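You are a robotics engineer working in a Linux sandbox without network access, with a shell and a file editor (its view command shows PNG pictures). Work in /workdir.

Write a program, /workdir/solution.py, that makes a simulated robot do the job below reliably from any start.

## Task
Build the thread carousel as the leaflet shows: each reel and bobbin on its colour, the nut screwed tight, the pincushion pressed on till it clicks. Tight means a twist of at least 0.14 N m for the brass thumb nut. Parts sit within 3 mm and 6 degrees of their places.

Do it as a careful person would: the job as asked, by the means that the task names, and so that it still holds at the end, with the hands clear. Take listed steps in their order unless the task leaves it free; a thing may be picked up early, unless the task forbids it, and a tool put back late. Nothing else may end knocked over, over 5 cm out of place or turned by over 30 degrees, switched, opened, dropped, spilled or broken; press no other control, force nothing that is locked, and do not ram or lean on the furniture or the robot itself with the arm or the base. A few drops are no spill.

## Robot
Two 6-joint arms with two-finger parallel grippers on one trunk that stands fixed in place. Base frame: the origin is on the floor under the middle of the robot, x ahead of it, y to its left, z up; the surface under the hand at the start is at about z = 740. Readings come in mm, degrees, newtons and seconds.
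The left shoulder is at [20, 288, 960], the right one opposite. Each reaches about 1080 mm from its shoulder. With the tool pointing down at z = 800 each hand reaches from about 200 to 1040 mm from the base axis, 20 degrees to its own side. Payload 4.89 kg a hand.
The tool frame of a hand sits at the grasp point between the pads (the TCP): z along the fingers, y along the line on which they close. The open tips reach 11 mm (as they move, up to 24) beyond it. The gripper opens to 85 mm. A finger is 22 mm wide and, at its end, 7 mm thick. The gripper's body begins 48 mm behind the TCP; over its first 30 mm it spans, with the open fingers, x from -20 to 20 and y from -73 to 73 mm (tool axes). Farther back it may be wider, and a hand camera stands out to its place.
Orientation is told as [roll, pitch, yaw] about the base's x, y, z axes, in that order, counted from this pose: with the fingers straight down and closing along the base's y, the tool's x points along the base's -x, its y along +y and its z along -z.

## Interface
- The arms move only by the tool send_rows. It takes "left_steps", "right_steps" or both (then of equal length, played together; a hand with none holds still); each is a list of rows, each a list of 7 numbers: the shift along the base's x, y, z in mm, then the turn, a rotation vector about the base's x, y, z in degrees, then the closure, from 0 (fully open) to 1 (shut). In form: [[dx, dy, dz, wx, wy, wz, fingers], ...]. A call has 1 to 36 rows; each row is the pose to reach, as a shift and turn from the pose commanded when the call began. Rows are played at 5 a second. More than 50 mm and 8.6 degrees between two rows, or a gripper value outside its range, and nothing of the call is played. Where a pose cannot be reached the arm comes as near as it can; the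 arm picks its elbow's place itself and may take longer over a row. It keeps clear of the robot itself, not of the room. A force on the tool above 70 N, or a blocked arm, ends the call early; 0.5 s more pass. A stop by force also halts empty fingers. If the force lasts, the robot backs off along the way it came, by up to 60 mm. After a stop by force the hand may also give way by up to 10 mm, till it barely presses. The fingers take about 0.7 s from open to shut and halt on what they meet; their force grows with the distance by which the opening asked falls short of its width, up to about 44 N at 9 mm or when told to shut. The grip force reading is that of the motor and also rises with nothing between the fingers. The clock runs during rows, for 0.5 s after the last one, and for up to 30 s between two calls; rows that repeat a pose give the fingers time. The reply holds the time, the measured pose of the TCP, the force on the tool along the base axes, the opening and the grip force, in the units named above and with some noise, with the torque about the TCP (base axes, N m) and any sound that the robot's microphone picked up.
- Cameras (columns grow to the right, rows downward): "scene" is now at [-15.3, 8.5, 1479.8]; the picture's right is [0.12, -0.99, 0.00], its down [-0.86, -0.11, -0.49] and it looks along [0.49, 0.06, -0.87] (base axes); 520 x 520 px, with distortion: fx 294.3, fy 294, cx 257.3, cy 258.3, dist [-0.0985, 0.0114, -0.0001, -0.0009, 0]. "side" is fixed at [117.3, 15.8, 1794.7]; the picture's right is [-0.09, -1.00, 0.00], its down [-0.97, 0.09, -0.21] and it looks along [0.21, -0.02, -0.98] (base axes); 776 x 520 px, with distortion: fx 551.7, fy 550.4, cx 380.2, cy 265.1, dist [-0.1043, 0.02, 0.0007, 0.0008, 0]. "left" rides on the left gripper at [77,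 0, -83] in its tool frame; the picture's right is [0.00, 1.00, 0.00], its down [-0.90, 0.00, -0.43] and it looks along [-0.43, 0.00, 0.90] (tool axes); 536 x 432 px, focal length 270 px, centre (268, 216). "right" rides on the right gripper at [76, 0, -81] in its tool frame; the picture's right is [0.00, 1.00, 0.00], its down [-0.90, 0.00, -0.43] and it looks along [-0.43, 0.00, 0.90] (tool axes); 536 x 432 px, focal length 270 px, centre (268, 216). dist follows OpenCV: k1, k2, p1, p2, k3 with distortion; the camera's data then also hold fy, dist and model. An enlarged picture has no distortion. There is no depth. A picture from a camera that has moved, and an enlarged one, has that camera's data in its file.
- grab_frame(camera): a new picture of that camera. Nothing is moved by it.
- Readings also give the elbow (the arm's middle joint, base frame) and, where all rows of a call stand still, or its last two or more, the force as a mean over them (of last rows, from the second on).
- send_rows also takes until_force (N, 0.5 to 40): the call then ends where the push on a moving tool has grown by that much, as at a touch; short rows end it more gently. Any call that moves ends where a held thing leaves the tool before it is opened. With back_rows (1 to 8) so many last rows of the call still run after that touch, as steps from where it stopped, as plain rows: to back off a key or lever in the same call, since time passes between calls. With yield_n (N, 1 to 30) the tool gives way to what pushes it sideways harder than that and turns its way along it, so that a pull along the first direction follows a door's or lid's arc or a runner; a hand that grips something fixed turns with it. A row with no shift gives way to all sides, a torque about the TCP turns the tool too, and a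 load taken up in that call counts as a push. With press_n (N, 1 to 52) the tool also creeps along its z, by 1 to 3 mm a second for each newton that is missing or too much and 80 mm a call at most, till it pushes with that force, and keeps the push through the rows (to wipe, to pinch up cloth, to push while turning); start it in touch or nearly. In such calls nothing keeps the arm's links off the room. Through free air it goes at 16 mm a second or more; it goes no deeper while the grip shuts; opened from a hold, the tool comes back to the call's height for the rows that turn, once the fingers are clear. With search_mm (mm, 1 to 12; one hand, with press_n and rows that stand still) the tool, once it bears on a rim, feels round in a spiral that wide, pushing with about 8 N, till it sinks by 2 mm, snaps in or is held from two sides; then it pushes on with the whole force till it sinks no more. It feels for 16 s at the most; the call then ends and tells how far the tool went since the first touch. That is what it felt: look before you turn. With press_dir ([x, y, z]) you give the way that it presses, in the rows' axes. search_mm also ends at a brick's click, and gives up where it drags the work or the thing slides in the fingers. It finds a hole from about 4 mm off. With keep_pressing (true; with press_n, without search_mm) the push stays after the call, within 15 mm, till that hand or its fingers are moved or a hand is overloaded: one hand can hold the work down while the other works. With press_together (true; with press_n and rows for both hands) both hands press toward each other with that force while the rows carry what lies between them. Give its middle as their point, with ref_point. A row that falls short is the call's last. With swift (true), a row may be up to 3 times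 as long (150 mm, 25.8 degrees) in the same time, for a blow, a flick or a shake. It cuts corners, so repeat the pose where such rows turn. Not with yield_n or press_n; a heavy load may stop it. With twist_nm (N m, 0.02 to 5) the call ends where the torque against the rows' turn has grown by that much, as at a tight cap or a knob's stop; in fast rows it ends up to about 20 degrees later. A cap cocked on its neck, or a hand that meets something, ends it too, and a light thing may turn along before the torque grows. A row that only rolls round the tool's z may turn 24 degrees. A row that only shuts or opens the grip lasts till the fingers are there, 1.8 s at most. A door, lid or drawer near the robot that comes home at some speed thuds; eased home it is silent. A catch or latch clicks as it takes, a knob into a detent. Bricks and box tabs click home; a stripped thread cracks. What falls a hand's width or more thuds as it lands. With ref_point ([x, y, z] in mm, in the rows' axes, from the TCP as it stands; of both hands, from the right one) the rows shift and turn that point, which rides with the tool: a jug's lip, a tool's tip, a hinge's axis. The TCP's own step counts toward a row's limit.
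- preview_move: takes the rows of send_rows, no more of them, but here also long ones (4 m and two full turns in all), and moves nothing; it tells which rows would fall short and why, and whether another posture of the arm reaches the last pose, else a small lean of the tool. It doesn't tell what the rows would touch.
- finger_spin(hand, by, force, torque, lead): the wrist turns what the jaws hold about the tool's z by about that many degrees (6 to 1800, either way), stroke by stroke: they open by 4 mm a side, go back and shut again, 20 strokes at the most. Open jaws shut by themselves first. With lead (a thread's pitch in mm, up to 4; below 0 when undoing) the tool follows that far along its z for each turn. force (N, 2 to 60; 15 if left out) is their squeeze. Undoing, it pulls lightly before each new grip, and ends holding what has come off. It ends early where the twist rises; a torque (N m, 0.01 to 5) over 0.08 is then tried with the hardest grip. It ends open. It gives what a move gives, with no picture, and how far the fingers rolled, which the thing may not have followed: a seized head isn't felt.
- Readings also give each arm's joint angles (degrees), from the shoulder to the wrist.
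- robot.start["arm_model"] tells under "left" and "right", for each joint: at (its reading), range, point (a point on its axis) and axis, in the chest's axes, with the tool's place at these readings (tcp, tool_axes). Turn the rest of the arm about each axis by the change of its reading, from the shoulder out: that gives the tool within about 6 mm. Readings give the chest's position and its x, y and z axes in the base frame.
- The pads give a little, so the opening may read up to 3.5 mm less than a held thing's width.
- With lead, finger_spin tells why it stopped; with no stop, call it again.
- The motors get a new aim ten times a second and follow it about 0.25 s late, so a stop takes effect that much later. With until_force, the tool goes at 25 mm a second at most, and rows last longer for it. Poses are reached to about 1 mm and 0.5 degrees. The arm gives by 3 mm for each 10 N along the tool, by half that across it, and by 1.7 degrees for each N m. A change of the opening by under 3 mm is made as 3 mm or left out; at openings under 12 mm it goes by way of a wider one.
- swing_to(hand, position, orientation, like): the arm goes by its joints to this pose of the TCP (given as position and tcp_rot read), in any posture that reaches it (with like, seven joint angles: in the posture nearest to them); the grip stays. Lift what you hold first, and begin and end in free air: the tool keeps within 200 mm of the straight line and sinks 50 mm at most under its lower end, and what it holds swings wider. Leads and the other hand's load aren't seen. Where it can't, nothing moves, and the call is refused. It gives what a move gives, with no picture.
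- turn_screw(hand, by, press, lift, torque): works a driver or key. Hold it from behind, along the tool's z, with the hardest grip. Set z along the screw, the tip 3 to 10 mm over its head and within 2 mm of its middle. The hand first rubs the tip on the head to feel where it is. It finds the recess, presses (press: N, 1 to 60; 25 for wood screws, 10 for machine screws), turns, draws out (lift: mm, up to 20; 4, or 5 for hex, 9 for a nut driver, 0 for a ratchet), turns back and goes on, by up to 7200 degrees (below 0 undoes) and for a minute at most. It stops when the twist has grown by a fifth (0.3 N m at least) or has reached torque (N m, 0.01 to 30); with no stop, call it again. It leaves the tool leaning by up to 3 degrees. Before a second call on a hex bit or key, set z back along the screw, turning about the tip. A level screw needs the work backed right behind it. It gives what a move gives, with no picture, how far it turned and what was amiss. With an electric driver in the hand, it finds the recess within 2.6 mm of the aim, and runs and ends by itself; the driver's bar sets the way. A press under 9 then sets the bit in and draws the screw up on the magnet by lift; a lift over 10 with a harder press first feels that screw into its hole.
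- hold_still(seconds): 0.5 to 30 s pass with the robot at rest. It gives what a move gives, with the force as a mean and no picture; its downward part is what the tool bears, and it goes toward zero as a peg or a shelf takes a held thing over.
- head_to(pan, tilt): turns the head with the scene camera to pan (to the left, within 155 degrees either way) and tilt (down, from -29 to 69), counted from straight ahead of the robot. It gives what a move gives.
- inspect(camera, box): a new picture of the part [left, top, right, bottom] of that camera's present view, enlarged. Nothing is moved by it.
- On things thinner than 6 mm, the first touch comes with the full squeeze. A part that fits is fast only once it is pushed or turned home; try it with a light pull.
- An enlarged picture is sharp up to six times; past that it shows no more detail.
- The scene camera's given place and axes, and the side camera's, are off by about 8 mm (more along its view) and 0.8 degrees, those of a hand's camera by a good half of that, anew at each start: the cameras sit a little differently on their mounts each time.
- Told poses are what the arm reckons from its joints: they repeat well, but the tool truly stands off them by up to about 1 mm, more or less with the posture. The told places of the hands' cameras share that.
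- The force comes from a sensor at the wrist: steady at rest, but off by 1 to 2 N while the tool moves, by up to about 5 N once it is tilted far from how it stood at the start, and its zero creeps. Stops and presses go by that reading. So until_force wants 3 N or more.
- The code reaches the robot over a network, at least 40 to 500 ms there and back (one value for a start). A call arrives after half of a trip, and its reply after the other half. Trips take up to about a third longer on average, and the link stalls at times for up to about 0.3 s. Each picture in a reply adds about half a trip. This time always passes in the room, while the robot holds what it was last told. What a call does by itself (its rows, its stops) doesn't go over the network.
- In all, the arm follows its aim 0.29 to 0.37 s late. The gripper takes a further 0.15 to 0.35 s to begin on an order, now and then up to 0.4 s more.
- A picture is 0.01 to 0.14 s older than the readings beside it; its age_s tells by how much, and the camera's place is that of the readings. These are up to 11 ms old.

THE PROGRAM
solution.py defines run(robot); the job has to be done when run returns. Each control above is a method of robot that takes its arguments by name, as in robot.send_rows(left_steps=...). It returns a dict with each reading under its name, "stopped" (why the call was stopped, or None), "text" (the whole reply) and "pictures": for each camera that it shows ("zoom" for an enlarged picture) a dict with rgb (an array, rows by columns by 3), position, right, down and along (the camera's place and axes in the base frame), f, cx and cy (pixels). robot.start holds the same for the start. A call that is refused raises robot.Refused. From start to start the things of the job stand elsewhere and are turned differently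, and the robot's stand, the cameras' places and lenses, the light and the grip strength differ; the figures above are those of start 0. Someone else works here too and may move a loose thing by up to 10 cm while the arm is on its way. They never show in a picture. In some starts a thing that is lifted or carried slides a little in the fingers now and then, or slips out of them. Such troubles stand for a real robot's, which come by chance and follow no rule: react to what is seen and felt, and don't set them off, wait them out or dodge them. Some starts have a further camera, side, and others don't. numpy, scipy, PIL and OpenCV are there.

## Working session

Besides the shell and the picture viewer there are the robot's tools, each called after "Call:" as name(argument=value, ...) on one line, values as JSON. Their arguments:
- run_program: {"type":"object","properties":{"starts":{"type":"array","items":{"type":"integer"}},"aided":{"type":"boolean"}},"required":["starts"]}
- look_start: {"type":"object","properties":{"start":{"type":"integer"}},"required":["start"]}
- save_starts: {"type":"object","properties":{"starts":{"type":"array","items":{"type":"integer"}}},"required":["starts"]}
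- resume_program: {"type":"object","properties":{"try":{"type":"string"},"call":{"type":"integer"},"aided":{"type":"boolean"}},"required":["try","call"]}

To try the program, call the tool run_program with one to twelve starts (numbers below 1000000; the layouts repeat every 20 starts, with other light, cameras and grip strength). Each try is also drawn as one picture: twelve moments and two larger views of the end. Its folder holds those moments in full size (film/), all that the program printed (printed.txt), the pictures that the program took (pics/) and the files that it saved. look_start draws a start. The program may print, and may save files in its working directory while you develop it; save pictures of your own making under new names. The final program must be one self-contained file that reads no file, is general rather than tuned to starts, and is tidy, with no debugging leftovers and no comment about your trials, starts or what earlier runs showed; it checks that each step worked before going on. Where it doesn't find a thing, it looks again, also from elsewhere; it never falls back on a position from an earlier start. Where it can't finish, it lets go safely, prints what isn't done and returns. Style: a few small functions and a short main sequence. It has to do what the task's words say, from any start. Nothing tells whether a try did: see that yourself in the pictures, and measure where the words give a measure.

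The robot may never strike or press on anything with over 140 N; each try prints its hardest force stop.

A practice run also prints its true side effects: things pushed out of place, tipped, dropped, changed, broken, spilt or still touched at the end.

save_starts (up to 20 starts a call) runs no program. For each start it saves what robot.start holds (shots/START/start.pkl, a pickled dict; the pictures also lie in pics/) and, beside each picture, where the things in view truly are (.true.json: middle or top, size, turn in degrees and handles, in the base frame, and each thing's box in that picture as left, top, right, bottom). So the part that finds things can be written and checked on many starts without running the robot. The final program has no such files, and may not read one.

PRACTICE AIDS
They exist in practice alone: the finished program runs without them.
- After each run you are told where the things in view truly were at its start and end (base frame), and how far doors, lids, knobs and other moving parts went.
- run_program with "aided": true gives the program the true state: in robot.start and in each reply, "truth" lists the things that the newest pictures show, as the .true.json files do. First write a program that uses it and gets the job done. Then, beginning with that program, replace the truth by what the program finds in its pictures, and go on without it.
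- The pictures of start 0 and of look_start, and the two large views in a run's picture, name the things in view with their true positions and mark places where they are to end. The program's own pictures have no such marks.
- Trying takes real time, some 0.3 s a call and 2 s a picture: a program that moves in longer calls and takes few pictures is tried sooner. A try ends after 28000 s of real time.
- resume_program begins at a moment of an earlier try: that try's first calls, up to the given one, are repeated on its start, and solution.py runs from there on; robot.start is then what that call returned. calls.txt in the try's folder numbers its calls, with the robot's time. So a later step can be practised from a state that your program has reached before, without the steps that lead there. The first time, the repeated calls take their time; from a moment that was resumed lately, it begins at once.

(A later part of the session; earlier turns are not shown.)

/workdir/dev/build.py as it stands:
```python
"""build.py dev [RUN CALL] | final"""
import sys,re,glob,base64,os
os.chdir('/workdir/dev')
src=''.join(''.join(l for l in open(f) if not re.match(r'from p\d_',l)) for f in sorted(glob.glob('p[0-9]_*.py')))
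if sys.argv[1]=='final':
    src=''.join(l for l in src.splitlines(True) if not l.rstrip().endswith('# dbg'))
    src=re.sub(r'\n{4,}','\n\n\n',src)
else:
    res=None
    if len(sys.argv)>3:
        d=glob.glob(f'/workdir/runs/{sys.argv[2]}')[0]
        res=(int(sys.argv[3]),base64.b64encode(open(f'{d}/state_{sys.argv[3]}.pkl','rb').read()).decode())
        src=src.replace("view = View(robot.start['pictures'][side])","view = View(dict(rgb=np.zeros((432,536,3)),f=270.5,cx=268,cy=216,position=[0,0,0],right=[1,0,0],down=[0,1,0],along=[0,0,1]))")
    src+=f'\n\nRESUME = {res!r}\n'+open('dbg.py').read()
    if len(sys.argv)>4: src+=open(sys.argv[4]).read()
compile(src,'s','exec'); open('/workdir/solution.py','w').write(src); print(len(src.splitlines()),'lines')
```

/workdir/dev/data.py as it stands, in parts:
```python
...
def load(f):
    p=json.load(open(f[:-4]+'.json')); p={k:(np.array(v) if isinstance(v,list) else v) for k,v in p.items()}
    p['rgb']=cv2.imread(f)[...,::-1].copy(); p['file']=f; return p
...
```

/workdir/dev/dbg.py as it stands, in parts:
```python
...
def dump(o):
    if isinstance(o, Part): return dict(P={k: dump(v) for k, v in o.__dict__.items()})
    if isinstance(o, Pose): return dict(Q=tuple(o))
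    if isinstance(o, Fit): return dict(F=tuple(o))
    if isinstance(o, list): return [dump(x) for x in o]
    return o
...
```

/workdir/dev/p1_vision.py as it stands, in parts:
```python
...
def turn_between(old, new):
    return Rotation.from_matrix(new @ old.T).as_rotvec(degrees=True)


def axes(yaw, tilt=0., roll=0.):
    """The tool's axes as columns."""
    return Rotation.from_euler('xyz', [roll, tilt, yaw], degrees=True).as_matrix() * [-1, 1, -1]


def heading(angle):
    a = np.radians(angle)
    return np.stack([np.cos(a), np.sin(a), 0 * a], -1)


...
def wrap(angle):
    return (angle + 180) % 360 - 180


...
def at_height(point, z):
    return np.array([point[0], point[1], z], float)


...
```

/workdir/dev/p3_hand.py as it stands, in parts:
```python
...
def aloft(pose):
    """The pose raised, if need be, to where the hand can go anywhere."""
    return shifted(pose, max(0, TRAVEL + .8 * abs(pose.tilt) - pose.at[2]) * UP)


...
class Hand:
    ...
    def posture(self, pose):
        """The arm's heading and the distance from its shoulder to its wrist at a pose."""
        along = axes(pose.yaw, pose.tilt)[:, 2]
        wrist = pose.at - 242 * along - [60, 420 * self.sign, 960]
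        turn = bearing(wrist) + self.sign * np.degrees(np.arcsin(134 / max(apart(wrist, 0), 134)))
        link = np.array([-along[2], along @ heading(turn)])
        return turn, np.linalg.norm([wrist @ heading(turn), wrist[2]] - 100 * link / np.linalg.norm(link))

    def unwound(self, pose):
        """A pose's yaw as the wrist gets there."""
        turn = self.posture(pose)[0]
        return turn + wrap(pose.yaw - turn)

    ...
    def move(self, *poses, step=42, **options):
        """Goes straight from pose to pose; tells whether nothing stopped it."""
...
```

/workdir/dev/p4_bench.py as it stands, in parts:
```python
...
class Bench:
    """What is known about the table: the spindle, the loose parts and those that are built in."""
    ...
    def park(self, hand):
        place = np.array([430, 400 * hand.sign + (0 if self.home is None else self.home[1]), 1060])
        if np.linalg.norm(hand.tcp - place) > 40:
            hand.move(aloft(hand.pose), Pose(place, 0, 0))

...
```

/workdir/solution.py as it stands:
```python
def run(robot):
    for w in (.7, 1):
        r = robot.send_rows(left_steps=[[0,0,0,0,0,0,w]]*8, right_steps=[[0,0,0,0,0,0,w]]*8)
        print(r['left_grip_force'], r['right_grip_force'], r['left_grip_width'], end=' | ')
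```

Call:
run_program(starts=[0,8,5,1,2,3,4,6,7,9])

```text
start 0: the program ran to its end; ended at 6 s after 2 calls; force stops 0; side effects: none; picture: runs/017_start0/film.png
truly, at the start (base frame, mm): carousel foot middle [396.0, 100.0, 826.0], turned -10.0 degrees; white bearing ring middle [264.0, 225.0, 750.0], turned 79.0 degrees; large turntable middle [451.0, 377.0, 763.0], turned -90.0 degrees; long brown spacer middle [432.0, 215.0, 765.0], turned 116.0 degrees; white bearing ring middle [384.0, 232.0, 750.0], turned -40.0 degrees; small turntable middle [295.0, 377.0, 758.0], turned -90.0 degrees; black collar middle [573.0, 280.0, 746.0], turned -118.0 degrees; red cotton reel middle [570.0, -150.0, 759.0], turned 39.0 degrees; red plastic bobbin middle [312.0, -165.0, 751.0], turned -10.0 degrees; orange cotton reel middle [409.0, -99.0, 764.0], turned -2.0 degrees; orange plastic bobbin middle [306.0, -345.0, 746.0], turned 6.0 degrees; yellow cotton reel middle [486.0, -219.0, 764.0], turned -90.0 degrees; yellow plastic bobbin middle [256.0, -80.0, 751.0], turned -11.0 degrees; green cotton reel middle [422.0, -153.0, 764.0], turned -90.0 degrees; green plastic bobbin middle [249.0, -257.0, 751.0], turned 56.0 degrees; blue cotton reel middle [486.0, -153.0, 764.0], turned -90.0 degrees
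truly, at the end (base frame, mm): carousel foot middle [396.0, 100.0, 826.0], turned -10.0 degrees; white bearing ring middle [264.0, 225.0, 750.0], turned 79.0 degrees; large turntable middle [451.0, 377.0, 763.0], turned -90.0 degrees; long brown spacer middle [432.0, 215.0, 765.0], turned 116.0 degrees; white bearing ring middle [384.0, 232.0, 750.0], turned -40.0 degrees; small turntable middle [295.0, 377.0, 758.0], turned -90.0 degrees; black collar middle [573.0, 280.0, 746.0], turned -118.0 degrees; red cotton reel middle [570.0, -150.0, 759.0], turned 39.0 degrees; red plastic bobbin middle [312.0, -165.0, 751.0], turned -10.0 degrees; orange cotton reel middle [409.0, -99.0, 764.0], turned -2.0 degrees; orange plastic bobbin middle [306.0, -345.0, 746.0], turned 6.0 degrees; yellow cotton reel middle [486.0, -219.0, 764.0], turned -90.0 degrees; yellow plastic bobbin middle [256.0, -80.0, 751.0], turned -11.0 degrees; green cotton reel middle [422.0, -153.0, 764.0], turned -90.0 degrees; green plastic bobbin middle [249.0, -257.0, 751.0], turned 56.0 degrees; blue cotton reel middle [486.0, -153.0, 764.0], turned -90.0 degrees
0.0 0.1 25.2 | 32.9 32.3 0.0 |

start 8: the program ran to its end; ended at 6 s after 2 calls; force stops 0; side effects: none; picture: runs/017_start8/film.png
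truly, at the start (base frame, mm): carousel foot middle [446.0, -11.0, 826.0], turned -85.0 degrees; white bearing ring middle [353.0, 192.0, 750.0], turned -99.0 degrees; large turntable middle [501.0, 277.0, 763.0], turned -90.0 degrees; long brown spacer middle [511.0, 123.0, 765.0], turned 19.0 degrees; white bearing ring middle [422.0, 167.0, 750.0], turned 99.0 degrees; small turntable middle [345.0, 277.0, 758.0], turned -90.0 degrees; black collar middle [610.0, 182.0, 746.0], turned -157.0 degrees; red cotton reel middle [531.0, -266.0, 764.0], turned 168.0 degrees; red plastic bobbin middle [374.0, -213.0, 751.0], turned -29.0 degrees; orange cotton reel middle [382.0, -352.0, 764.0], turned 168.0 degrees; orange plastic bobbin middle [333.0, -428.0, 746.0], turned -49.0 degrees; yellow cotton reel middle [536.0, -319.0, 764.0], turned -90.0 degrees; yellow plastic bobbin middle [383.0, -441.0, 746.0], turned 4.0 degrees; green cotton reel middle [460.0, -210.0, 764.0], turned 17.0 degrees; green plastic bobbin middle [448.0, -445.0, 746.0], turned -165.0 degrees; blue cotton reel middle [624.0, -265.0, 759.0], turned 38.0 degrees
truly, at the end (base frame, mm): carousel foot middle [446.0, -11.0, 826.0], turned -85.0 degrees; white bearing ring middle [353.0, 192.0, 750.0], turned -99.0 degrees; large turntable middle [501.0, 277.0, 763.0], turned -90.0 degrees; long brown spacer middle [511.0, 123.0, 765.0], turned 19.0 degrees; white bearing ring middle [422.0, 167.0, 750.0], turned 99.0 degrees; small turntable middle [345.0, 277.0, 758.0], turned -90.0 degrees; black collar middle [610.0, 182.0, 746.0], turned -157.0 degrees; red cotton reel middle [531.0, -266.0, 764.0], turned 168.0 degrees; red plastic bobbin middle [374.0, -213.0, 751.0], turned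 -29.0 degrees; orange cotton reel middle [382.0, -352.0, 764.0], turned 168.0 degrees; orange plastic bobbin middle [333.0, -428.0, 746.0], turned -49.0 degrees; yellow cotton reel middle [536.0, -319.0, 764.0], turned -90.0 degrees; yellow plastic bobbin middle [383.0, -441.0, 746.0], turned 4.0 degrees; green cotton reel middle [460.0, -210.0, 764.0], turned 17.0 degrees; green plastic bobbin middle [448.0, -445.0, 746.0], turned -165.0 degrees; blue cotton reel middle [624.0, -265.0, 759.0], turned 38.0 degrees
0.1 0.0 25.6 | 24.2 23.8 0.0 |

start 5: the program ran to its end; ended at 6 s after 2 calls; force stops 0; side effects: none; picture: runs/017_start5/film.png
truly, at the start (base frame, mm): carousel foot middle [667.0, 131.0, 826.0], turned -94.0 degrees; white bearing ring middle [551.0, 325.0, 750.0], turned 96.0 degrees; large turntable middle [701.0, 427.0, 763.0], turned -90.0 degrees; long brown spacer middle [775.0, 287.0, 765.0], turned 86.0 degrees; white bearing ring middle [626.0, 303.0, 750.0], turned -116.0 degrees; small turntable middle [556.0, 420.0, 758.0], turned -173.0 degrees; black collar middle [825.0, 365.0, 746.0], turned 41.0 degrees; red cotton reel middle [735.0, -118.0, 764.0], turned 30.0 degrees; red plastic bobbin middle [565.0, -235.0, 751.0], turned -107.0 degrees; orange cotton reel middle [589.0, -41.0, 764.0], turned -100.0 degrees; orange plastic bobbin middle [544.0, -169.0, 751.0], turned 20.0 degrees; yellow cotton reel middle [736.0, -169.0, 764.0], turned -90.0 degrees; yellow plastic bobbin middle [605.0, -90.0, 751.0], turned 171.0 degrees; green cotton reel middle [731.0, -33.0, 764.0], turned -93.0 degrees; green plastic bobbin middle [545.0, -96.0, 751.0], turned 62.0 degrees; blue cotton reel middle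 [829.0, -170.0, 759.0], turned -71.0 degrees
truly, at the end (base frame, mm): carousel foot middle [667.0, 131.0, 826.0], turned -94.0 degrees; white bearing ring middle [551.0, 325.0, 750.0], turned 96.0 degrees; large turntable middle [701.0, 427.0, 763.0], turned -90.0 degrees; long brown spacer middle [775.0, 287.0, 765.0], turned 86.0 degrees; white bearing ring middle [626.0, 303.0, 750.0], turned -116.0 degrees; small turntable middle [556.0, 420.0, 758.0], turned -173.0 degrees; black collar middle [825.0, 365.0, 746.0], turned 41.0 degrees; red cotton reel middle [735.0, -118.0, 764.0], turned 30.0 degrees; red plastic bobbin middle [565.0, -235.0, 751.0], turned -107.0 degrees; orange cotton reel middle [589.0, -41.0, 764.0], turned -100.0 degrees; orange plastic bobbin middle [544.0, -169.0, 751.0], turned 20.0 degrees; yellow cotton reel middle [736.0, -169.0, 764.0], turned -90.0 degrees; yellow plastic bobbin middle [605.0, -90.0, 751.0], turned 171.0 degrees; green cotton reel middle [731.0, -33.0, 764.0], turned -93.0 degrees; green plastic bobbin middle [545.0, -96.0, 751.0], turned 62.0 degrees; blue cotton reel middle [829.0, -170.0, 759.0], turned -71.0 degrees
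0.1 0.1 26.0 | 31.4 28.5 0.0 |

start 1: the program ran to its end; ended at 6 s after 2 calls; force stops 0; side effects: none; picture: runs/017_start1/film.png
truly, at the start (base frame, mm): carousel foot middle [402.0, 58.0, 826.0], turned -93.0 degrees; white bearing ring middle [324.0, 241.0, 750.0], turned -177.0 degrees; large turntable middle [470.0, 382.0, 763.0], turned -90.0 degrees; long brown spacer middle [529.0, 222.0, 765.0], turned 52.0 degrees; white bearing ring middle [365.0, 300.0, 750.0], turned -111.0 degrees; small turntable middle [324.0, 411.0, 758.0], turned -174.0 degrees; black collar middle [439.0, 252.0, 751.0], turned -90.0 degrees; red cotton reel middle [564.0, -104.0, 759.0], turned 114.0 degrees; red plastic bobbin middle [297.0, -224.0, 751.0], turned 174.0 degrees; orange cotton reel middle [422.0, -87.0, 764.0], turned -90.0 degrees; orange plastic bobbin middle [334.0, -134.0, 751.0], turned -75.0 degrees; yellow cotton reel middle [495.0, -212.0, 764.0], turned 50.0 degrees; yellow plastic bobbin middle [292.0, -262.0, 751.0], turned -4.0 degrees; green cotton reel middle [422.0, -153.0, 764.0], turned -90.0 degrees; green plastic bobbin middle [245.0, -75.0, 751.0], turned 61.0 degrees; blue cotton reel middle [486.0, -153.0, 764.0], turned -90.0 degrees
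truly, at the end (base frame, mm): carousel foot middle [402.0, 58.0, 826.0], turned -93.0 degrees; white bearing ring middle [324.0, 241.0, 750.0], turned -177.0 degrees; large turntable middle [470.0, 382.0, 763.0], turned -90.0 degrees; long brown spacer middle [529.0, 222.0, 765.0], turned 52.0 degrees; white bearing ring middle [365.0, 300.0, 750.0], turned -111.0 degrees; small turntable middle [324.0, 411.0, 758.0], turned -174.0 degrees; black collar middle [439.0, 252.0, 751.0], turned -90.0 degrees; red cotton reel middle [564.0, -104.0, 759.0], turned 114.0 degrees; red plastic bobbin middle [297.0, -224.0, 751.0], turned 174.0 degrees; orange cotton reel middle [422.0, -87.0, 764.0], turned -90.0 degrees; orange plastic bobbin middle [334.0, -134.0, 751.0], turned -75.0 degrees; yellow cotton reel middle [495.0, -212.0, 764.0], turned 50.0 degrees; yellow plastic bobbin middle [292.0, -262.0, 751.0], turned -4.0 degrees; green cotton reel middle [422.0, -153.0, 764.0], turned -90.0 degrees; green plastic bobbin middle [245.0, -75.0, 751.0], turned 61.0 degrees; blue cotton reel middle [486.0, -153.0, 764.0], turned -90.0 degrees
0.0 0.1 25.6 | 34.6 33.2 0.0 |

start 2: the program ran to its end; ended at 6 s after 2 calls; force stops 0; side effects: none; picture: runs/017_start2/film.png
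truly, at the start (base frame, mm): carousel foot middle [407.0, 31.0, 826.0], turned 57.0 degrees; white bearing ring middle [244.0, 215.0, 750.0], turned 14.0 degrees; large turntable middle [451.0, 327.0, 763.0], turned -90.0 degrees; long brown spacer middle [530.0, 219.0, 765.0], turned 5.0 degrees; white bearing ring middle [351.0, 222.0, 750.0], turned -93.0 degrees; small turntable middle [295.0, 327.0, 758.0], turned -90.0 degrees; black collar middle [362.0, 166.0, 751.0], turned -53.0 degrees; red cotton reel middle [561.0, -193.0, 759.0], turned -20.0 degrees; red plastic bobbin middle [267.0, -272.0, 751.0], turned 14.0 degrees; orange cotton reel middle [355.0, -287.0, 764.0], turned 96.0 degrees; orange plastic bobbin middle [309.0, -379.0, 746.0], turned -111.0 degrees; yellow cotton reel middle [479.0, -334.0, 764.0], turned -108.0 degrees; yellow plastic bobbin middle [327.0, -212.0, 751.0], turned 160.0 degrees; green cotton reel middle [445.0, -184.0, 764.0], turned 85.0 degrees; green plastic bobbin middle [376.0, -147.0, 751.0], turned -93.0 degrees; blue cotton reel middle [573.0, -282.0, 759.0], turned 83.0 degrees
truly, at the end (base frame, mm): carousel foot middle [407.0, 31.0, 826.0], turned 57.0 degrees; white bearing ring middle [244.0, 215.0, 750.0], turned 14.0 degrees; large turntable middle [451.0, 327.0, 763.0], turned -90.0 degrees; long brown spacer middle [530.0, 219.0, 765.0], turned 5.0 degrees; white bearing ring middle [351.0, 222.0, 750.0], turned -93.0 degrees; small turntable middle [295.0, 327.0, 758.0], turned -90.0 degrees; black collar middle [362.0, 166.0, 751.0], turned -53.0 degrees; red cotton reel middle [561.0, -193.0, 759.0], turned -20.0 degrees; red plastic bobbin middle [267.0, -272.0, 751.0], turned 14.0 degrees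; orange cotton reel middle [355.0, -287.0, 764.0], turned 96.0 degrees; orange plastic bobbin middle [309.0, -379.0, 746.0], turned -111.0 degrees; yellow cotton reel middle [479.0, -334.0, 764.0], turned -108.0 degrees; yellow plastic bobbin middle [327.0, -212.0, 751.0], turned 160.0 degrees; green cotton reel middle [445.0, -184.0, 764.0], turned 85.0 degrees; green plastic bobbin middle [376.0, -147.0, 751.0], turned -93.0 degrees; blue cotton reel middle [573.0, -282.0, 759.0], turned 83.0 degrees
0.1 0.1 25.6 | 30.7 28.3 0.0 |

start 3: the program ran to its end; ended at 6 s after 2 calls; force stops 0; side effects: none; picture: runs/017_start3/film.png
truly, at the start (base frame, mm): carousel foot middle [457.0, 138.0, 826.0], turned -25.0 degrees; white bearing ring middle [362.0, 277.0, 750.0], turned -38.0 degrees; large turntable middle [501.0, 427.0, 763.0], turned -90.0 degrees; long brown spacer middle [543.0, 297.0, 765.0], turned -90.0 degrees; white bearing ring middle [612.0, 261.0, 745.0], turned 105.0 degrees; small turntable middle [347.0, 447.0, 758.0], turned 167.0 degrees; black collar middle [499.0, 300.0, 751.0], turned -34.0 degrees; red cotton reel middle [540.0, -55.0, 764.0], turned -54.0 degrees; red plastic bobbin middle [312.0, -294.0, 746.0], turned 126.0 degrees; orange cotton reel middle [468.0, -73.0, 764.0], turned -95.0 degrees; orange plastic bobbin middle [301.0, -107.0, 751.0], turned 39.0 degrees; yellow cotton reel middle [536.0, -169.0, 764.0], turned -90.0 degrees; yellow plastic bobbin middle [300.0, -197.0, 751.0], turned 118.0 degrees; green cotton reel middle [413.0, -177.0, 764.0], turned -103.0 degrees; green plastic bobbin middle [423.0, -81.0, 751.0], turned 97.0 degrees; blue cotton reel middle [551.0, -115.0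, 764.0], turned 104.0 degrees
truly, at the end (base frame, mm): carousel foot middle [457.0, 138.0, 826.0], turned -25.0 degrees; white bearing ring middle [362.0, 277.0, 750.0], turned -38.0 degrees; large turntable middle [501.0, 427.0, 763.0], turned -90.0 degrees; long brown spacer middle [543.0, 297.0, 765.0], turned -90.0 degrees; white bearing ring middle [612.0, 261.0, 745.0], turned 105.0 degrees; small turntable middle [347.0, 447.0, 758.0], turned 167.0 degrees; black collar middle [499.0, 300.0, 751.0], turned -34.0 degrees; red cotton reel middle [540.0, -55.0, 764.0], turned -54.0 degrees; red plastic bobbin middle [312.0, -294.0, 746.0], turned 126.0 degrees; orange cotton reel middle [468.0, -73.0, 764.0], turned -95.0 degrees; orange plastic bobbin middle [301.0, -107.0, 751.0], turned 39.0 degrees; yellow cotton reel middle [536.0, -169.0, 764.0], turned -90.0 degrees; yellow plastic bobbin middle [300.0, -197.0, 751.0], turned 118.0 degrees; green cotton reel middle [413.0, -177.0, 764.0], turned -103.0 degrees; green plastic bobbin middle [423.0, -81.0, 751.0], turned 97.0 degrees; blue cotton reel middle [551.0, -115.0, 764.0], turned 104.0 degrees
0.1 0.1 26.0 | 28.6 25.5 0.0 |

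start 4: the program ran to its end; ended at 6 s after 2 calls; force stops 0; side effects: none; picture: runs/017_start4/film.png
truly, at the start (base frame, mm): carousel foot middle [468.0, 127.0, 826.0], turned -6.0 degrees; white bearing ring middle [327.0, 297.0, 750.0], turned -90.0 degrees; large turntable middle [501.0, 427.0, 763.0], turned -90.0 degrees; long brown spacer middle [573.0, 291.0, 765.0], turned 129.0 degrees; white bearing ring middle [391.0, 275.0, 750.0], turned -160.0 degrees; small turntable middle [345.0, 427.0, 758.0], turned -90.0 degrees; black collar middle [452.0, 289.0, 751.0], turned -145.0 degrees; red cotton reel middle [596.0, -53.0, 759.0], turned -80.0 degrees; red plastic bobbin middle [327.0, -83.0, 751.0], turned -47.0 degrees; orange cotton reel middle [478.0, -24.0, 764.0], turned 46.0 degrees; orange plastic bobbin middle [441.0, -297.0, 746.0], turned -99.0 degrees; yellow cotton reel middle [536.0, -169.0, 764.0], turned -90.0 degrees; yellow plastic bobbin middle [335.0, -37.0, 751.0], turned -90.0 degrees; green cotton reel middle [445.0, -94.0, 764.0], turned 42.0 degrees; green plastic bobbin middle [297.0, -174.0, 751.0], turned 108.0 degrees; blue cotton reel middle [536.0, -103.0, 764.0], turned -90.0 degrees
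truly, at the end (base frame, mm): carousel foot middle [468.0, 127.0, 826.0], turned -6.0 degrees; white bearing ring middle [327.0, 297.0, 750.0], turned -90.0 degrees; large turntable middle [501.0, 427.0, 763.0], turned -90.0 degrees; long brown spacer middle [573.0, 291.0, 765.0], turned 129.0 degrees; white bearing ring middle [391.0, 275.0, 750.0], turned -160.0 degrees; small turntable middle [345.0, 427.0, 758.0], turned -90.0 degrees; black collar middle [452.0, 289.0, 751.0], turned -145.0 degrees; red cotton reel middle [596.0, -53.0, 759.0], turned -80.0 degrees; red plastic bobbin middle [327.0, -83.0, 751.0], turned -47.0 degrees; orange cotton reel middle [478.0, -24.0, 764.0], turned 46.0 degrees; orange plastic bobbin middle [441.0, -297.0, 746.0], turned -99.0 degrees; yellow cotton reel middle [536.0, -169.0, 764.0], turned -90.0 degrees; yellow plastic bobbin middle [335.0, -37.0, 751.0], turned -90.0 degrees; green cotton reel middle [445.0, -94.0, 764.0], turned 42.0 degrees; green plastic bobbin middle [297.0, -174.0, 751.0], turned 108.0 degrees; blue cotton reel middle [536.0, -103.0, 764.0], turned -90.0 degrees
0.0 0.1 25.5 | 24.3 25.4 0.0 |

start 6: the program ran to its end; ended at 6 s after 2 calls; force stops 0; side effects: none; picture: runs/017_start6/film.png
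truly, at the start (base frame, mm): carousel foot middle [666.0, 139.0, 826.0], turned 7.0 degrees; white bearing ring middle [527.0, 297.0, 750.0], turned -90.0 degrees; large turntable middle [701.0, 427.0, 763.0], turned -90.0 degrees; long brown spacer middle [833.0, 267.0, 760.0], turned -92.0 degrees; white bearing ring middle [599.0, 297.0, 750.0], turned -90.0 degrees; small turntable middle [545.0, 427.0, 758.0], turned -90.0 degrees; black collar middle [846.0, 361.0, 746.0], turned -2.0 degrees; red cotton reel middle [736.0, -37.0, 764.0], turned -90.0 degrees; red plastic bobbin middle [500.0, -299.0, 746.0], turned 30.0 degrees; orange cotton reel middle [566.0, -73.0, 764.0], turned 78.0 degrees; orange plastic bobbin middle [751.0, -245.0, 751.0], turned 69.0 degrees; yellow cotton reel middle [697.0, -237.0, 764.0], turned 167.0 degrees; yellow plastic bobbin middle [498.0, -225.0, 751.0], turned 152.0 degrees; green cotton reel middle [500.0, -140.0, 764.0], turned 105.0 degrees; green plastic bobbin middle [624.0, -103.0, 751.0], turned 136.0 degrees; blue cotton reel middle [725.0, -110.0, 764.0], turned 158.0 degrees
truly, at the end (base frame, mm): carousel foot middle [666.0, 139.0, 826.0], turned 7.0 degrees; white bearing ring middle [527.0, 297.0, 750.0], turned -90.0 degrees; large turntable middle [701.0, 427.0, 763.0], turned -90.0 degrees; long brown spacer middle [833.0, 267.0, 760.0], turned -92.0 degrees; white bearing ring middle [599.0, 297.0, 750.0], turned -90.0 degrees; small turntable middle [545.0, 427.0, 758.0], turned -90.0 degrees; black collar middle [846.0, 361.0, 746.0], turned -2.0 degrees; red cotton reel middle [736.0, -37.0, 764.0], turned -90.0 degrees; red plastic bobbin middle [500.0, -299.0, 746.0], turned 30.0 degrees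; orange cotton reel middle [566.0, -73.0, 764.0], turned 78.0 degrees; orange plastic bobbin middle [751.0, -245.0, 751.0], turned 69.0 degrees; yellow cotton reel middle [697.0, -237.0, 764.0], turned 167.0 degrees; yellow plastic bobbin middle [498.0, -225.0, 751.0], turned 152.0 degrees; green cotton reel middle [500.0, -140.0, 764.0], turned 105.0 degrees; green plastic bobbin middle [624.0, -103.0, 751.0], turned 136.0 degrees; blue cotton reel middle [725.0, -110.0, 764.0], turned 158.0 degrees
0.1 0.1 25.6 | 24.1 24.6 0.0 |

start 7: the program ran to its end; ended at 6 s after 2 calls; force stops 0; side effects: none; picture: runs/017_start7/film.png
truly, at the start (base frame, mm): carousel foot middle [518.0, 139.0, 826.0], turned -88.0 degrees; white bearing ring middle [366.0, 347.0, 750.0], turned -47.0 degrees; large turntable middle [546.0, 429.0, 763.0], turned -93.0 degrees; long brown spacer middle [616.0, 275.0, 765.0], turned 25.0 degrees; white bearing ring middle [683.0, 417.0, 745.0], turned -26.0 degrees; small turntable middle [390.0, 435.0, 758.0], turned -93.0 degrees; black collar middle [447.0, 320.0, 751.0], turned -49.0 degrees; red cotton reel middle [657.0, -70.0, 759.0], turned 98.0 degrees; red plastic bobbin middle [467.0, -23.0, 751.0], turned -14.0 degrees; orange cotton reel middle [522.0, -37.0, 764.0], turned -90.0 degrees; orange plastic bobbin middle [425.0, -32.0, 751.0], turned 74.0 degrees; yellow cotton reel middle [575.0, -194.0, 764.0], turned -139.0 degrees; yellow plastic bobbin middle [373.0, -198.0, 751.0], turned -93.0 degrees; green cotton reel middle [526.0, -121.0, 764.0], turned 73.0 degrees; green plastic bobbin middle [455.0, -70.0, 751.0], turned 103.0 degrees; blue cotton reel middle [587.0, -68.0,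 764.0], turned 0.0 degrees
truly, at the end (base frame, mm): carousel foot middle [518.0, 139.0, 826.0], turned -88.0 degrees; white bearing ring middle [366.0, 347.0, 750.0], turned -47.0 degrees; large turntable middle [546.0, 429.0, 763.0], turned -93.0 degrees; long brown spacer middle [616.0, 275.0, 765.0], turned 25.0 degrees; white bearing ring middle [683.0, 417.0, 745.0], turned -26.0 degrees; small turntable middle [390.0, 435.0, 758.0], turned -93.0 degrees; black collar middle [447.0, 320.0, 751.0], turned -49.0 degrees; red cotton reel middle [657.0, -70.0, 759.0], turned 98.0 degrees; red plastic bobbin middle [467.0, -23.0, 751.0], turned -14.0 degrees; orange cotton reel middle [522.0, -37.0, 764.0], turned -90.0 degrees; orange plastic bobbin middle [425.0, -32.0, 751.0], turned 74.0 degrees; yellow cotton reel middle [575.0, -194.0, 764.0], turned -139.0 degrees; yellow plastic bobbin middle [373.0, -198.0, 751.0], turned -93.0 degrees; green cotton reel middle [526.0, -121.0, 764.0], turned 73.0 degrees; green plastic bobbin middle [455.0, -70.0, 751.0], turned 103.0 degrees; blue cotton reel middle [587.0, -68.0, 764.0], turned 0.0 degrees
0.1 0.1 25.9 | 28.4 25.2 0.0 |

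start 9: the program ran to its end; ended at 6 s after 2 calls; force stops 0; side effects: none; picture: runs/017_start9/film.png
truly, at the start (base frame, mm): carousel foot middle [395.0, 124.0, 826.0], turned -174.0 degrees; white bearing ring middle [276.0, 329.0, 750.0], turned -153.0 degrees; large turntable middle [463.0, 431.0, 763.0], turned -86.0 degrees; long brown spacer middle [519.0, 282.0, 765.0], turned 169.0 degrees; white bearing ring middle [370.0, 295.0, 750.0], turned -86.0 degrees; small turntable middle [308.0, 422.0, 758.0], turned -86.0 degrees; black collar middle [427.0, 304.0, 751.0], turned 78.0 degrees; red cotton reel middle [572.0, -176.0, 759.0], turned 32.0 degrees; red plastic bobbin middle [246.0, -102.0, 751.0], turned -99.0 degrees; orange cotton reel middle [378.0, -297.0, 759.0], turned -142.0 degrees; orange plastic bobbin middle [258.0, -297.0, 746.0], turned 17.0 degrees; yellow cotton reel middle [473.0, -199.0, 764.0], turned 9.0 degrees; yellow plastic bobbin middle [313.0, -194.0, 751.0], turned 110.0 degrees; green cotton reel middle [293.0, -65.0, 764.0], turned 66.0 degrees; green plastic bobbin middle [503.0, -25.0, 751.0], turned -170.0 degrees; blue cotton reel middle [552.0, -54.0, 759.0], turned -152.0 degrees
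truly, at the end (base frame, mm): carousel foot middle [395.0, 124.0, 826.0], turned -174.0 degrees; white bearing ring middle [276.0, 329.0, 750.0], turned -153.0 degrees; large turntable middle [463.0, 431.0, 763.0], turned -86.0 degrees; long brown spacer middle [519.0, 282.0, 765.0], turned 169.0 degrees; white bearing ring middle [370.0, 295.0, 750.0], turned -86.0 degrees; small turntable middle [308.0, 422.0, 758.0], turned -86.0 degrees; black collar middle [427.0, 304.0, 751.0], turned 78.0 degrees; red cotton reel middle [572.0, -176.0, 759.0], turned 32.0 degrees; red plastic bobbin middle [246.0, -102.0, 751.0], turned -99.0 degrees; orange cotton reel middle [378.0, -297.0, 759.0], turned -142.0 degrees; orange plastic bobbin middle [258.0, -297.0, 746.0], turned 17.0 degrees; yellow cotton reel middle [473.0, -199.0, 764.0], turned 9.0 degrees; yellow plastic bobbin middle [313.0, -194.0, 751.0], turned 110.0 degrees; green cotton reel middle [293.0, -65.0, 764.0], turned 66.0 degrees; green plastic bobbin middle [503.0, -25.0, 751.0], turned -170.0 degrees; blue cotton reel middle [552.0, -54.0, 759.0], turned -152.0 degrees
0.0 0.1 25.5 | 21.8 21.0 0.0 |
```

```bash
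cd /workdir/dev && cat > x4.py <<'E'

def run(robot):
    import re
    bench = Bench(robot)
    for hand in bench.hands:
        hand.move(Pose(at_height(hand.tcp, 1100), 0, 0))
        bench.park(hand)
    rng = np.random.default_rng(0); out = []
    def rows(hand, poses):
        return [[*(p.at - hand.aim[0]), *turn_between(hand.aim[1], axes(p.yaw, p.tilt)), 0] for p in poses]
    n = 0
    for hand in bench.hands:
        for i in range(330):
            if i % 3: at = np.array([rng.uniform(190, 420), hand.sign * rng.uniform(150, 560), rng.uniform(755, 830)])
            else: at = np.array([rng.uniform(650, 1000), hand.sign * rng.uniform(-250, 450), rng.uniform(755, 1000)])
            p = Pose(at, rng.uniform(-180, 180), rng.choice([0, 0, 20, -20, 52]))
            stretch = hand.posture(p)[1]
            if 260 < stretch < 720 or stretch > 860 or abs(wrap(p.yaw - hand.posture(p)[0])) > 172: continue
            way = [aloft(p)._replace(yaw=hand.unwound(p) / 2, tilt=0, at=np.array([520, 250 * hand.sign, 1000])), aloft(p)._replace(at=np.array([520, 250 * hand.sign, 1000])), aloft(p), p]
            t = time.time()
            try: r = robot.preview_move(**{hand.side + '_steps': np.array(rows(hand, way)).tolist()})
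            except robot.Refused as e: print('refused', e); continue
            n += 1
            if n < 8: print({k: v for k, v in r.items() if k != 'pictures'}, time.time() - t)
            out.append((hand.side, tuple(p), hand.posture(p), hand.posture(aloft(p)), r['text']))
    pickle.dump(out, open('reach.pkl', 'wb'))
E
python3 build.py dev >/dev/null; cat x4.py >> ../solution.py
```

```text
(no output)
```

Call:
run_program(starts=[0])

```text
start 0: the program ran to its end; ended at 108 s after 435 calls; force stops 0; side effects: none; picture: runs/018_start0/film.png
truly, at the start (base frame, mm): carousel foot middle [396.0, 100.0, 826.0], turned -10.0 degrees; white bearing ring middle [264.0, 225.0, 750.0], turned 79.0 degrees; large turntable middle [451.0, 377.0, 763.0], turned -90.0 degrees; long brown spacer middle [432.0, 215.0, 765.0], turned 116.0 degrees; white bearing ring middle [384.0, 232.0, 750.0], turned -40.0 degrees; small turntable middle [295.0, 377.0, 758.0], turned -90.0 degrees; black collar middle [573.0, 280.0, 746.0], turned -118.0 degrees; red cotton reel middle [570.0, -150.0, 759.0], turned 39.0 degrees; red plastic bobbin middle [312.0, -165.0, 751.0], turned -10.0 degrees; orange cotton reel middle [409.0, -99.0, 764.0], turned -2.0 degrees; orange plastic bobbin middle [306.0, -345.0, 746.0], turned 6.0 degrees; yellow cotton reel middle [486.0, -219.0, 764.0], turned -90.0 degrees; yellow plastic bobbin middle [256.0, -80.0, 751.0], turned -11.0 degrees; green cotton reel middle [422.0, -153.0, 764.0], turned -90.0 degrees; green plastic bobbin middle [249.0, -257.0, 751.0], turned 56.0 degrees; blue cotton reel middle [486.0, -153.0, 764.0], turned -90.0 degrees
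truly, at the end (base frame, mm): carousel foot middle [396.0, 100.0, 826.0], turned -10.0 degrees; white bearing ring middle [264.0, 225.0, 750.0], turned 79.0 degrees; large turntable middle [451.0, 377.0, 763.0], turned -90.0 degrees; long brown spacer middle [432.0, 215.0, 765.0], turned 116.0 degrees; white bearing ring middle [384.0, 232.0, 750.0], turned -40.0 degrees; small turntable middle [295.0, 377.0, 758.0], turned -90.0 degrees; black collar middle [573.0, 280.0, 746.0], turned -118.0 degrees; red cotton reel middle [570.0, -150.0, 759.0], turned 39.0 degrees; red plastic bobbin middle [312.0, -165.0, 751.0], turned -10.0 degrees; orange cotton reel middle [409.0, -99.0, 764.0], turned -2.0 degrees; orange plastic bobbin middle [306.0, -345.0, 746.0], turned 6.0 degrees; yellow cotton reel middle [486.0, -219.0, 764.0], turned -90.0 degrees; yellow plastic bobbin middle [256.0, -80.0, 751.0], turned -11.0 degrees; green cotton reel middle [422.0, -153.0, 764.0], turned -90.0 degrees; green plastic bobbin middle [249.0, -257.0, 751.0], turned 56.0 degrees; blue cotton reel middle [486.0, -153.0, 764.0], turned -90.0 degrees
d 0.0 degrees; no clear posture reaches the last pose from here; it does with the tool turned by [3.0, -30.0, 0.0] degrees about the base axes)', 'left hand would fall short': 'row 3, 4 (row 3: joint 3 at its end (1 is at the shoulder); short by 61.0 mm and 0.0 degrees; no clear posture reaches the last pose from here; it does with the tool turned by [3.0, -30.0, 0.0] degrees about the base axes)'} 0.7766406536102295
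{'stopped': None, 'text': 'every row is in reach', 'every row is in reach': ''} 0.7823493480682373
{'stopped': None, 'text': "left hand would fall short: row 4 (row 4: the arm would meet the robot's body; short by 96.0 mm and 0.0 degrees; another posture of the arm reaches the last pose)", 'left hand would fall short': "row 4 (row 4: the arm would meet the robot's body; short by 96.0 mm and 0.0 degrees; another posture of the arm reaches the last pose)"} 0.8728945255279541
{'stopped': None, 'text': 'left hand would fall short: row 2, 3 (row 2: joint 6 at its end (1 is at the shoulder); short by 1.0 mm and 8.0 degrees; another posture of the arm reaches the last pose)', 'left hand would fall short': 'row 2, 3 (row 2: joint 6 at its end (1 is at the shoulder); short by 1.0 mm and 8.0 degrees; another posture of the arm reaches the last pose)'} 0.7175400257110596
{'stopped': None, 'text': 'left hand would fall short: row 3, 4 (row 3: joint 3 at its end (1 is at the shoulder); short by 56.0 mm and 0.0 degrees; no clear posture reaches the last pose from here; it does with the tool turned by [-11.0, -26.0, -10.0] degrees about the base axes)', 'left hand would fall short': 'row 3, 4 (row 3: joint 3 at its end (1 is at the shoulder); short by 56.0 mm and 0.0 degrees; no clear posture reaches the last pose from here; it does with the tool turned by [-11.0, -26.0, -10.0] degrees about the base axes)'} 0.7566623687744141
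{'stopped': None, 'text': "left hand would fall short: row 3, 4 (row 3: the arm would meet the robot's body; short by 57.0 mm and 0.0 degrees; no clear posture reaches the last pose from here; it does with the tool turned by [-11.0, 28.0, 0.0] degrees about the base axes)", 'left hand would fall short': "row 3, 4 (row 3: the arm would meet the robot's body; short by 57.0 mm and 0.0 degrees; no clear posture reaches the last pose from here; it does with the tool turned by [-11.0, 28.0, 0.0] degrees about the base axes)"} 1.039520502090454
{'stopped': None, 'text': 'every row is in reach', 'every row is in reach': ''} 0.6320986747741699
```

```bash
cd /workdir/dev && cat > t15.py <<'E'
import pickle,re,numpy as np,cv2
from p4_bench import *
D=pickle.load(open('/workdir/runs/018_start0/reach.pkl','rb'))
im=np.full((700,1400,3),255,np.uint8)
far=[]
for side,p,a,b,t in D:
    p=Pose(*p); m=re.search(r'\(row (\d): (.*?)[;(]',t); why=m[2] if m else 'ok'; row=int(m[1]) if m else 0
    sign=1 if side=='left' else -1
    if max(a[1],b[1])>500:
        far.append((round(max(a[1],b[1])),why[:8],row)); continue
    along=axes(p.yaw,p.tilt)[:,2]; w=p.at-242*along-[60,420*sign,960]
    turn=a[0]; link=np.array([-along[2],along@heading(turn)]); q=np.array([w@heading(turn),w[2]])-100*link/np.linalg.norm(link)
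    c={'ok':(0,160,0)}.get(why,(0,0,255) if 'body' in why else (255,0,0) if '3' in why else (0,200,255))
    if row in(1,2): c=(200,200,200)
    cv2.circle(im,(int(100+2*q[0]),int(500-2*q[1])),3+abs(int(p.tilt))//15,c,-1 if row!=3 else 1)
    cv2.circle(im,(int(1050+2*turn*sign),int(650-2*min(a[1],b[1]))),3+abs(int(p.tilt))//15,c,-1 if row!=3 else 1)
for r in (100,150,200,250): cv2.circle(im,(100,500),2*r,(0,0,0),1); cv2.line(im,(700,650-2*r),(1400,650-2*r),(0,0,0),1)
cv2.line(im,(1050,0),(1050,700),(0,0,0),1)
cv2.imwrite('/tmp/a.png',im)
print([f for f in sorted(far) if f[0]>790 or f[1]!='ok'])
E
python3 t15.py
```

```text
[(750, 'joint 6 ', 2), (791, 'ok', 0), (793, 'ok', 0), (793, 'ok', 0), (799, 'ok', 0), (800, 'ok', 0), (803, 'ok', 0), (804, 'ok', 0), (805, 'ok', 0), (806, 'ok', 0), (810, 'ok', 0), (811, 'ok', 0), (812, 'ok', 0), (812, 'ok', 0), (813, 'ok', 0), (821, 'ok', 0), (823, 'joint 3 ', 3), (824, 'joint 3 ', 3), (829, 'joint 3 ', 3), (830, 'joint 3 ', 3), (830, 'joint 3 ', 3), (831, 'joint 3 ', 3), (833, 'joint 3 ', 3), (835, 'joint 3 ', 3), (837, 'joint 3 ', 3), (837, 'joint 3 ', 3), (837, 'joint 3 ', 3), (838, 'joint 3 ', 3), (838, 'joint 3 ', 3), (840, 'joint 3 ', 3), (847, 'joint 3 ', 3), (847, 'joint 3 ', 3), (848, 'joint 3 ', 3), (851, 'joint 3 ', 3), (851, 'joint 3 ', 3), (855, 'joint 3 ', 3), (857, 'joint 3 ', 3), (858, 'joint 3 ', 3), (860, 'joint 3 ', 3), (862, 'joint 3 ', 3), (863, 'joint 3 ', 3), (864, 'joint 3 ', 3), (867, 'joint 3 ', 3), (870, 'joint 3 ', 3), (871, 'joint 3 ', 3), (871, 'joint 3 ', 3), (871, 'joint 3 ', 3), (873, 'joint 3 ', 3), (875, 'joint 3 ', 3), (875, 'joint 3 ', 3), (877, 'joint 3 ', 3), (877, 'joint 3 ', 3), (881, 'joint 3 ', 3)]
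```

View /tmp/a.png

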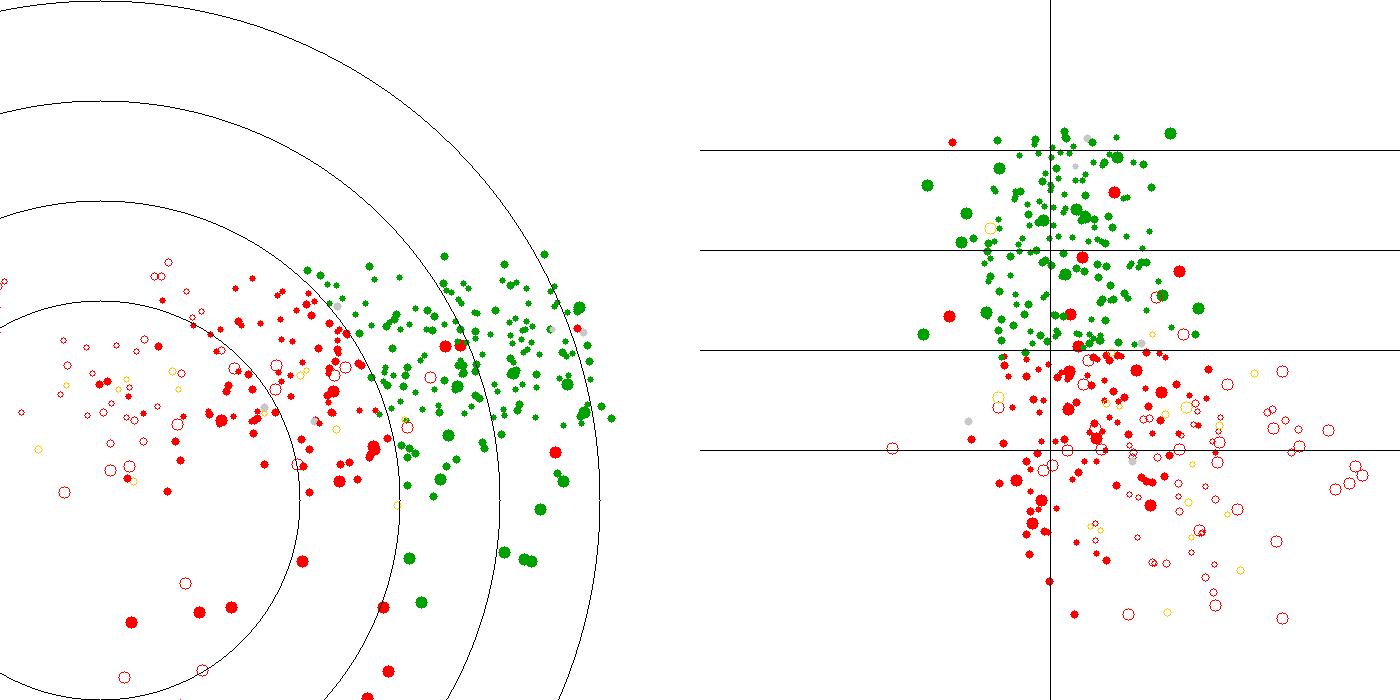

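```bash
cd /workdir/dev && cat >> t15.py <<'E'
for side,p,a,b,t in D:
    p=Pose(*p)
    if 152<min(a[1],b[1]) and max(a[1],b[1])<820 and ('fall' in t or p.tilt==52 and a[1]<400): print(side,p.at.round(),round(p.yaw),p.tilt,'turn',round(a[0]),'rel',round(wrap(p.yaw-a[0])),round(a[1]),round(b[1]),t[24:110])
E
python3 t15.py | tail -n +2
```

```text
left [339. 402. 784.] 179 -20 turn 19 rel 160 256 382 rt: row 2, 3 (row 2: joint 6 at its end (1 is at the shoulder); short by 1.0 mm and 8.
left [371. 248. 821.] -159 52 turn -32 rel -127 169 220 
left [227. 499. 817.] -39 52 turn 18 rel -57 216 338 
left [411. 398. 794.] 120 52 turn 56 rel 63 177 313 
left [251. 153. 809.] 64 52 turn 8 rel 56 188 323 
left [386. 485. 765.] 132 52 turn 74 rel 58 171 317 
left [269. 434. 829.] 73 52 turn 60 rel 12 258 375 
left [411. 164. 765.] 120 52 turn 10 rel 110 168 224 rt: row 4 (row 4: the arm would meet the robot's body; short by 134.0 mm and 0.0 degre
left [339. 457. 759.] -83 52 turn -3 rel -80 215 315 
left [275. 353. 815.] -85 52 turn -25 rel -60 241 353 
left [388. 155. 770.] 171 52 turn -30 rel -159 211 220 rt: row 3, 4 (row 3: joint 6 at its end (1 is at the shoulder); short by 155.0 mm and 
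left [211. 218. 815.] 49 52 turn 16 rel 33 196 336 rt: row 4 (row 4: the arm would meet the robot's body; short by 181.0 mm and 0.0 degre
right [ 202. -159.  798.] 103 20 turn 49 rel 55 254 371 ort: row 4 (row 4: the arm would meet the robot's body; short by 17.0 mm and 0.0 degre
right [ 283. -188.  769.] 174 52 turn 50 rel 123 167 203 ort: row 4 (row 4: the arm would meet the robot's body; short by 171.0 mm and 0.0 degr
right [ 352. -231.  800.] 141 52 turn 42 rel 99 218 288 
right [ 326. -538.  785.] 67 52 turn -13 rel 80 220 319 
right [ 224. -484.  806.] -178 -20 turn -46 rel -132 153 311 ort: row 2, 3 (row 2: joint 6 at its end (1 is at the shoulder); short by 1.0 mm and 7
right [ 204. -379.  756.] -26 52 turn -32 rel 7 229 368 ort: row 4 (row 4: the arm would meet the robot's body; short by 224.0 mm and 0.0 degr
right [878. 109. 847.] -177 52 turn 30 rel 152 739 750 ort: row 2, 3, 4 (row 2: joint 6 at its end (1 is at the shoulder); short by 1.0 mm an
right [ 258. -339.  796.] -76 52 turn -53 rel -23 176 331 ort: row 3, 4 (row 3: the arm would meet the robot's body; short by 23.0 mm and 0.0 de
right [ 241. -171.  817.] 170 52 turn 63 rel 107 158 234 
right [ 254. -182.  802.] 143 52 turn 61 rel 82 232 326 
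right [ 215. -381.  769.] -74 52 turn -67 rel -7 158 327 ort: row 3, 4 (row 3: the arm would meet the robot's body; short by 68.0 mm and 0.0 de
right [ 323. -533.  758.] 171 0 turn -51 rel -137 158 303 ort: row 3, 4 (row 3: joint 6 at its end (1 is at the shoulder); short by 261.0 mm and
right [ 332. -399.  818.] -104 52 turn -65 rel -40 189 330 ort: row 4 (row 4: the arm would meet the robot's body; short by 131.0 mm and 0.0 degr
right [ 296. -266.  769.] 127 52 turn 44 rel 83 204 304 
right [ 407. -360.  803.] -175 0 turn -13 rel -162 242 346 ort: row 2 (row 2: joint 6 at its end (1 is at the shoulder); short by 1.0 mm and 4.0 
right [ 260. -336.  777.] -48 52 turn -34 rel -14 246 377 
```

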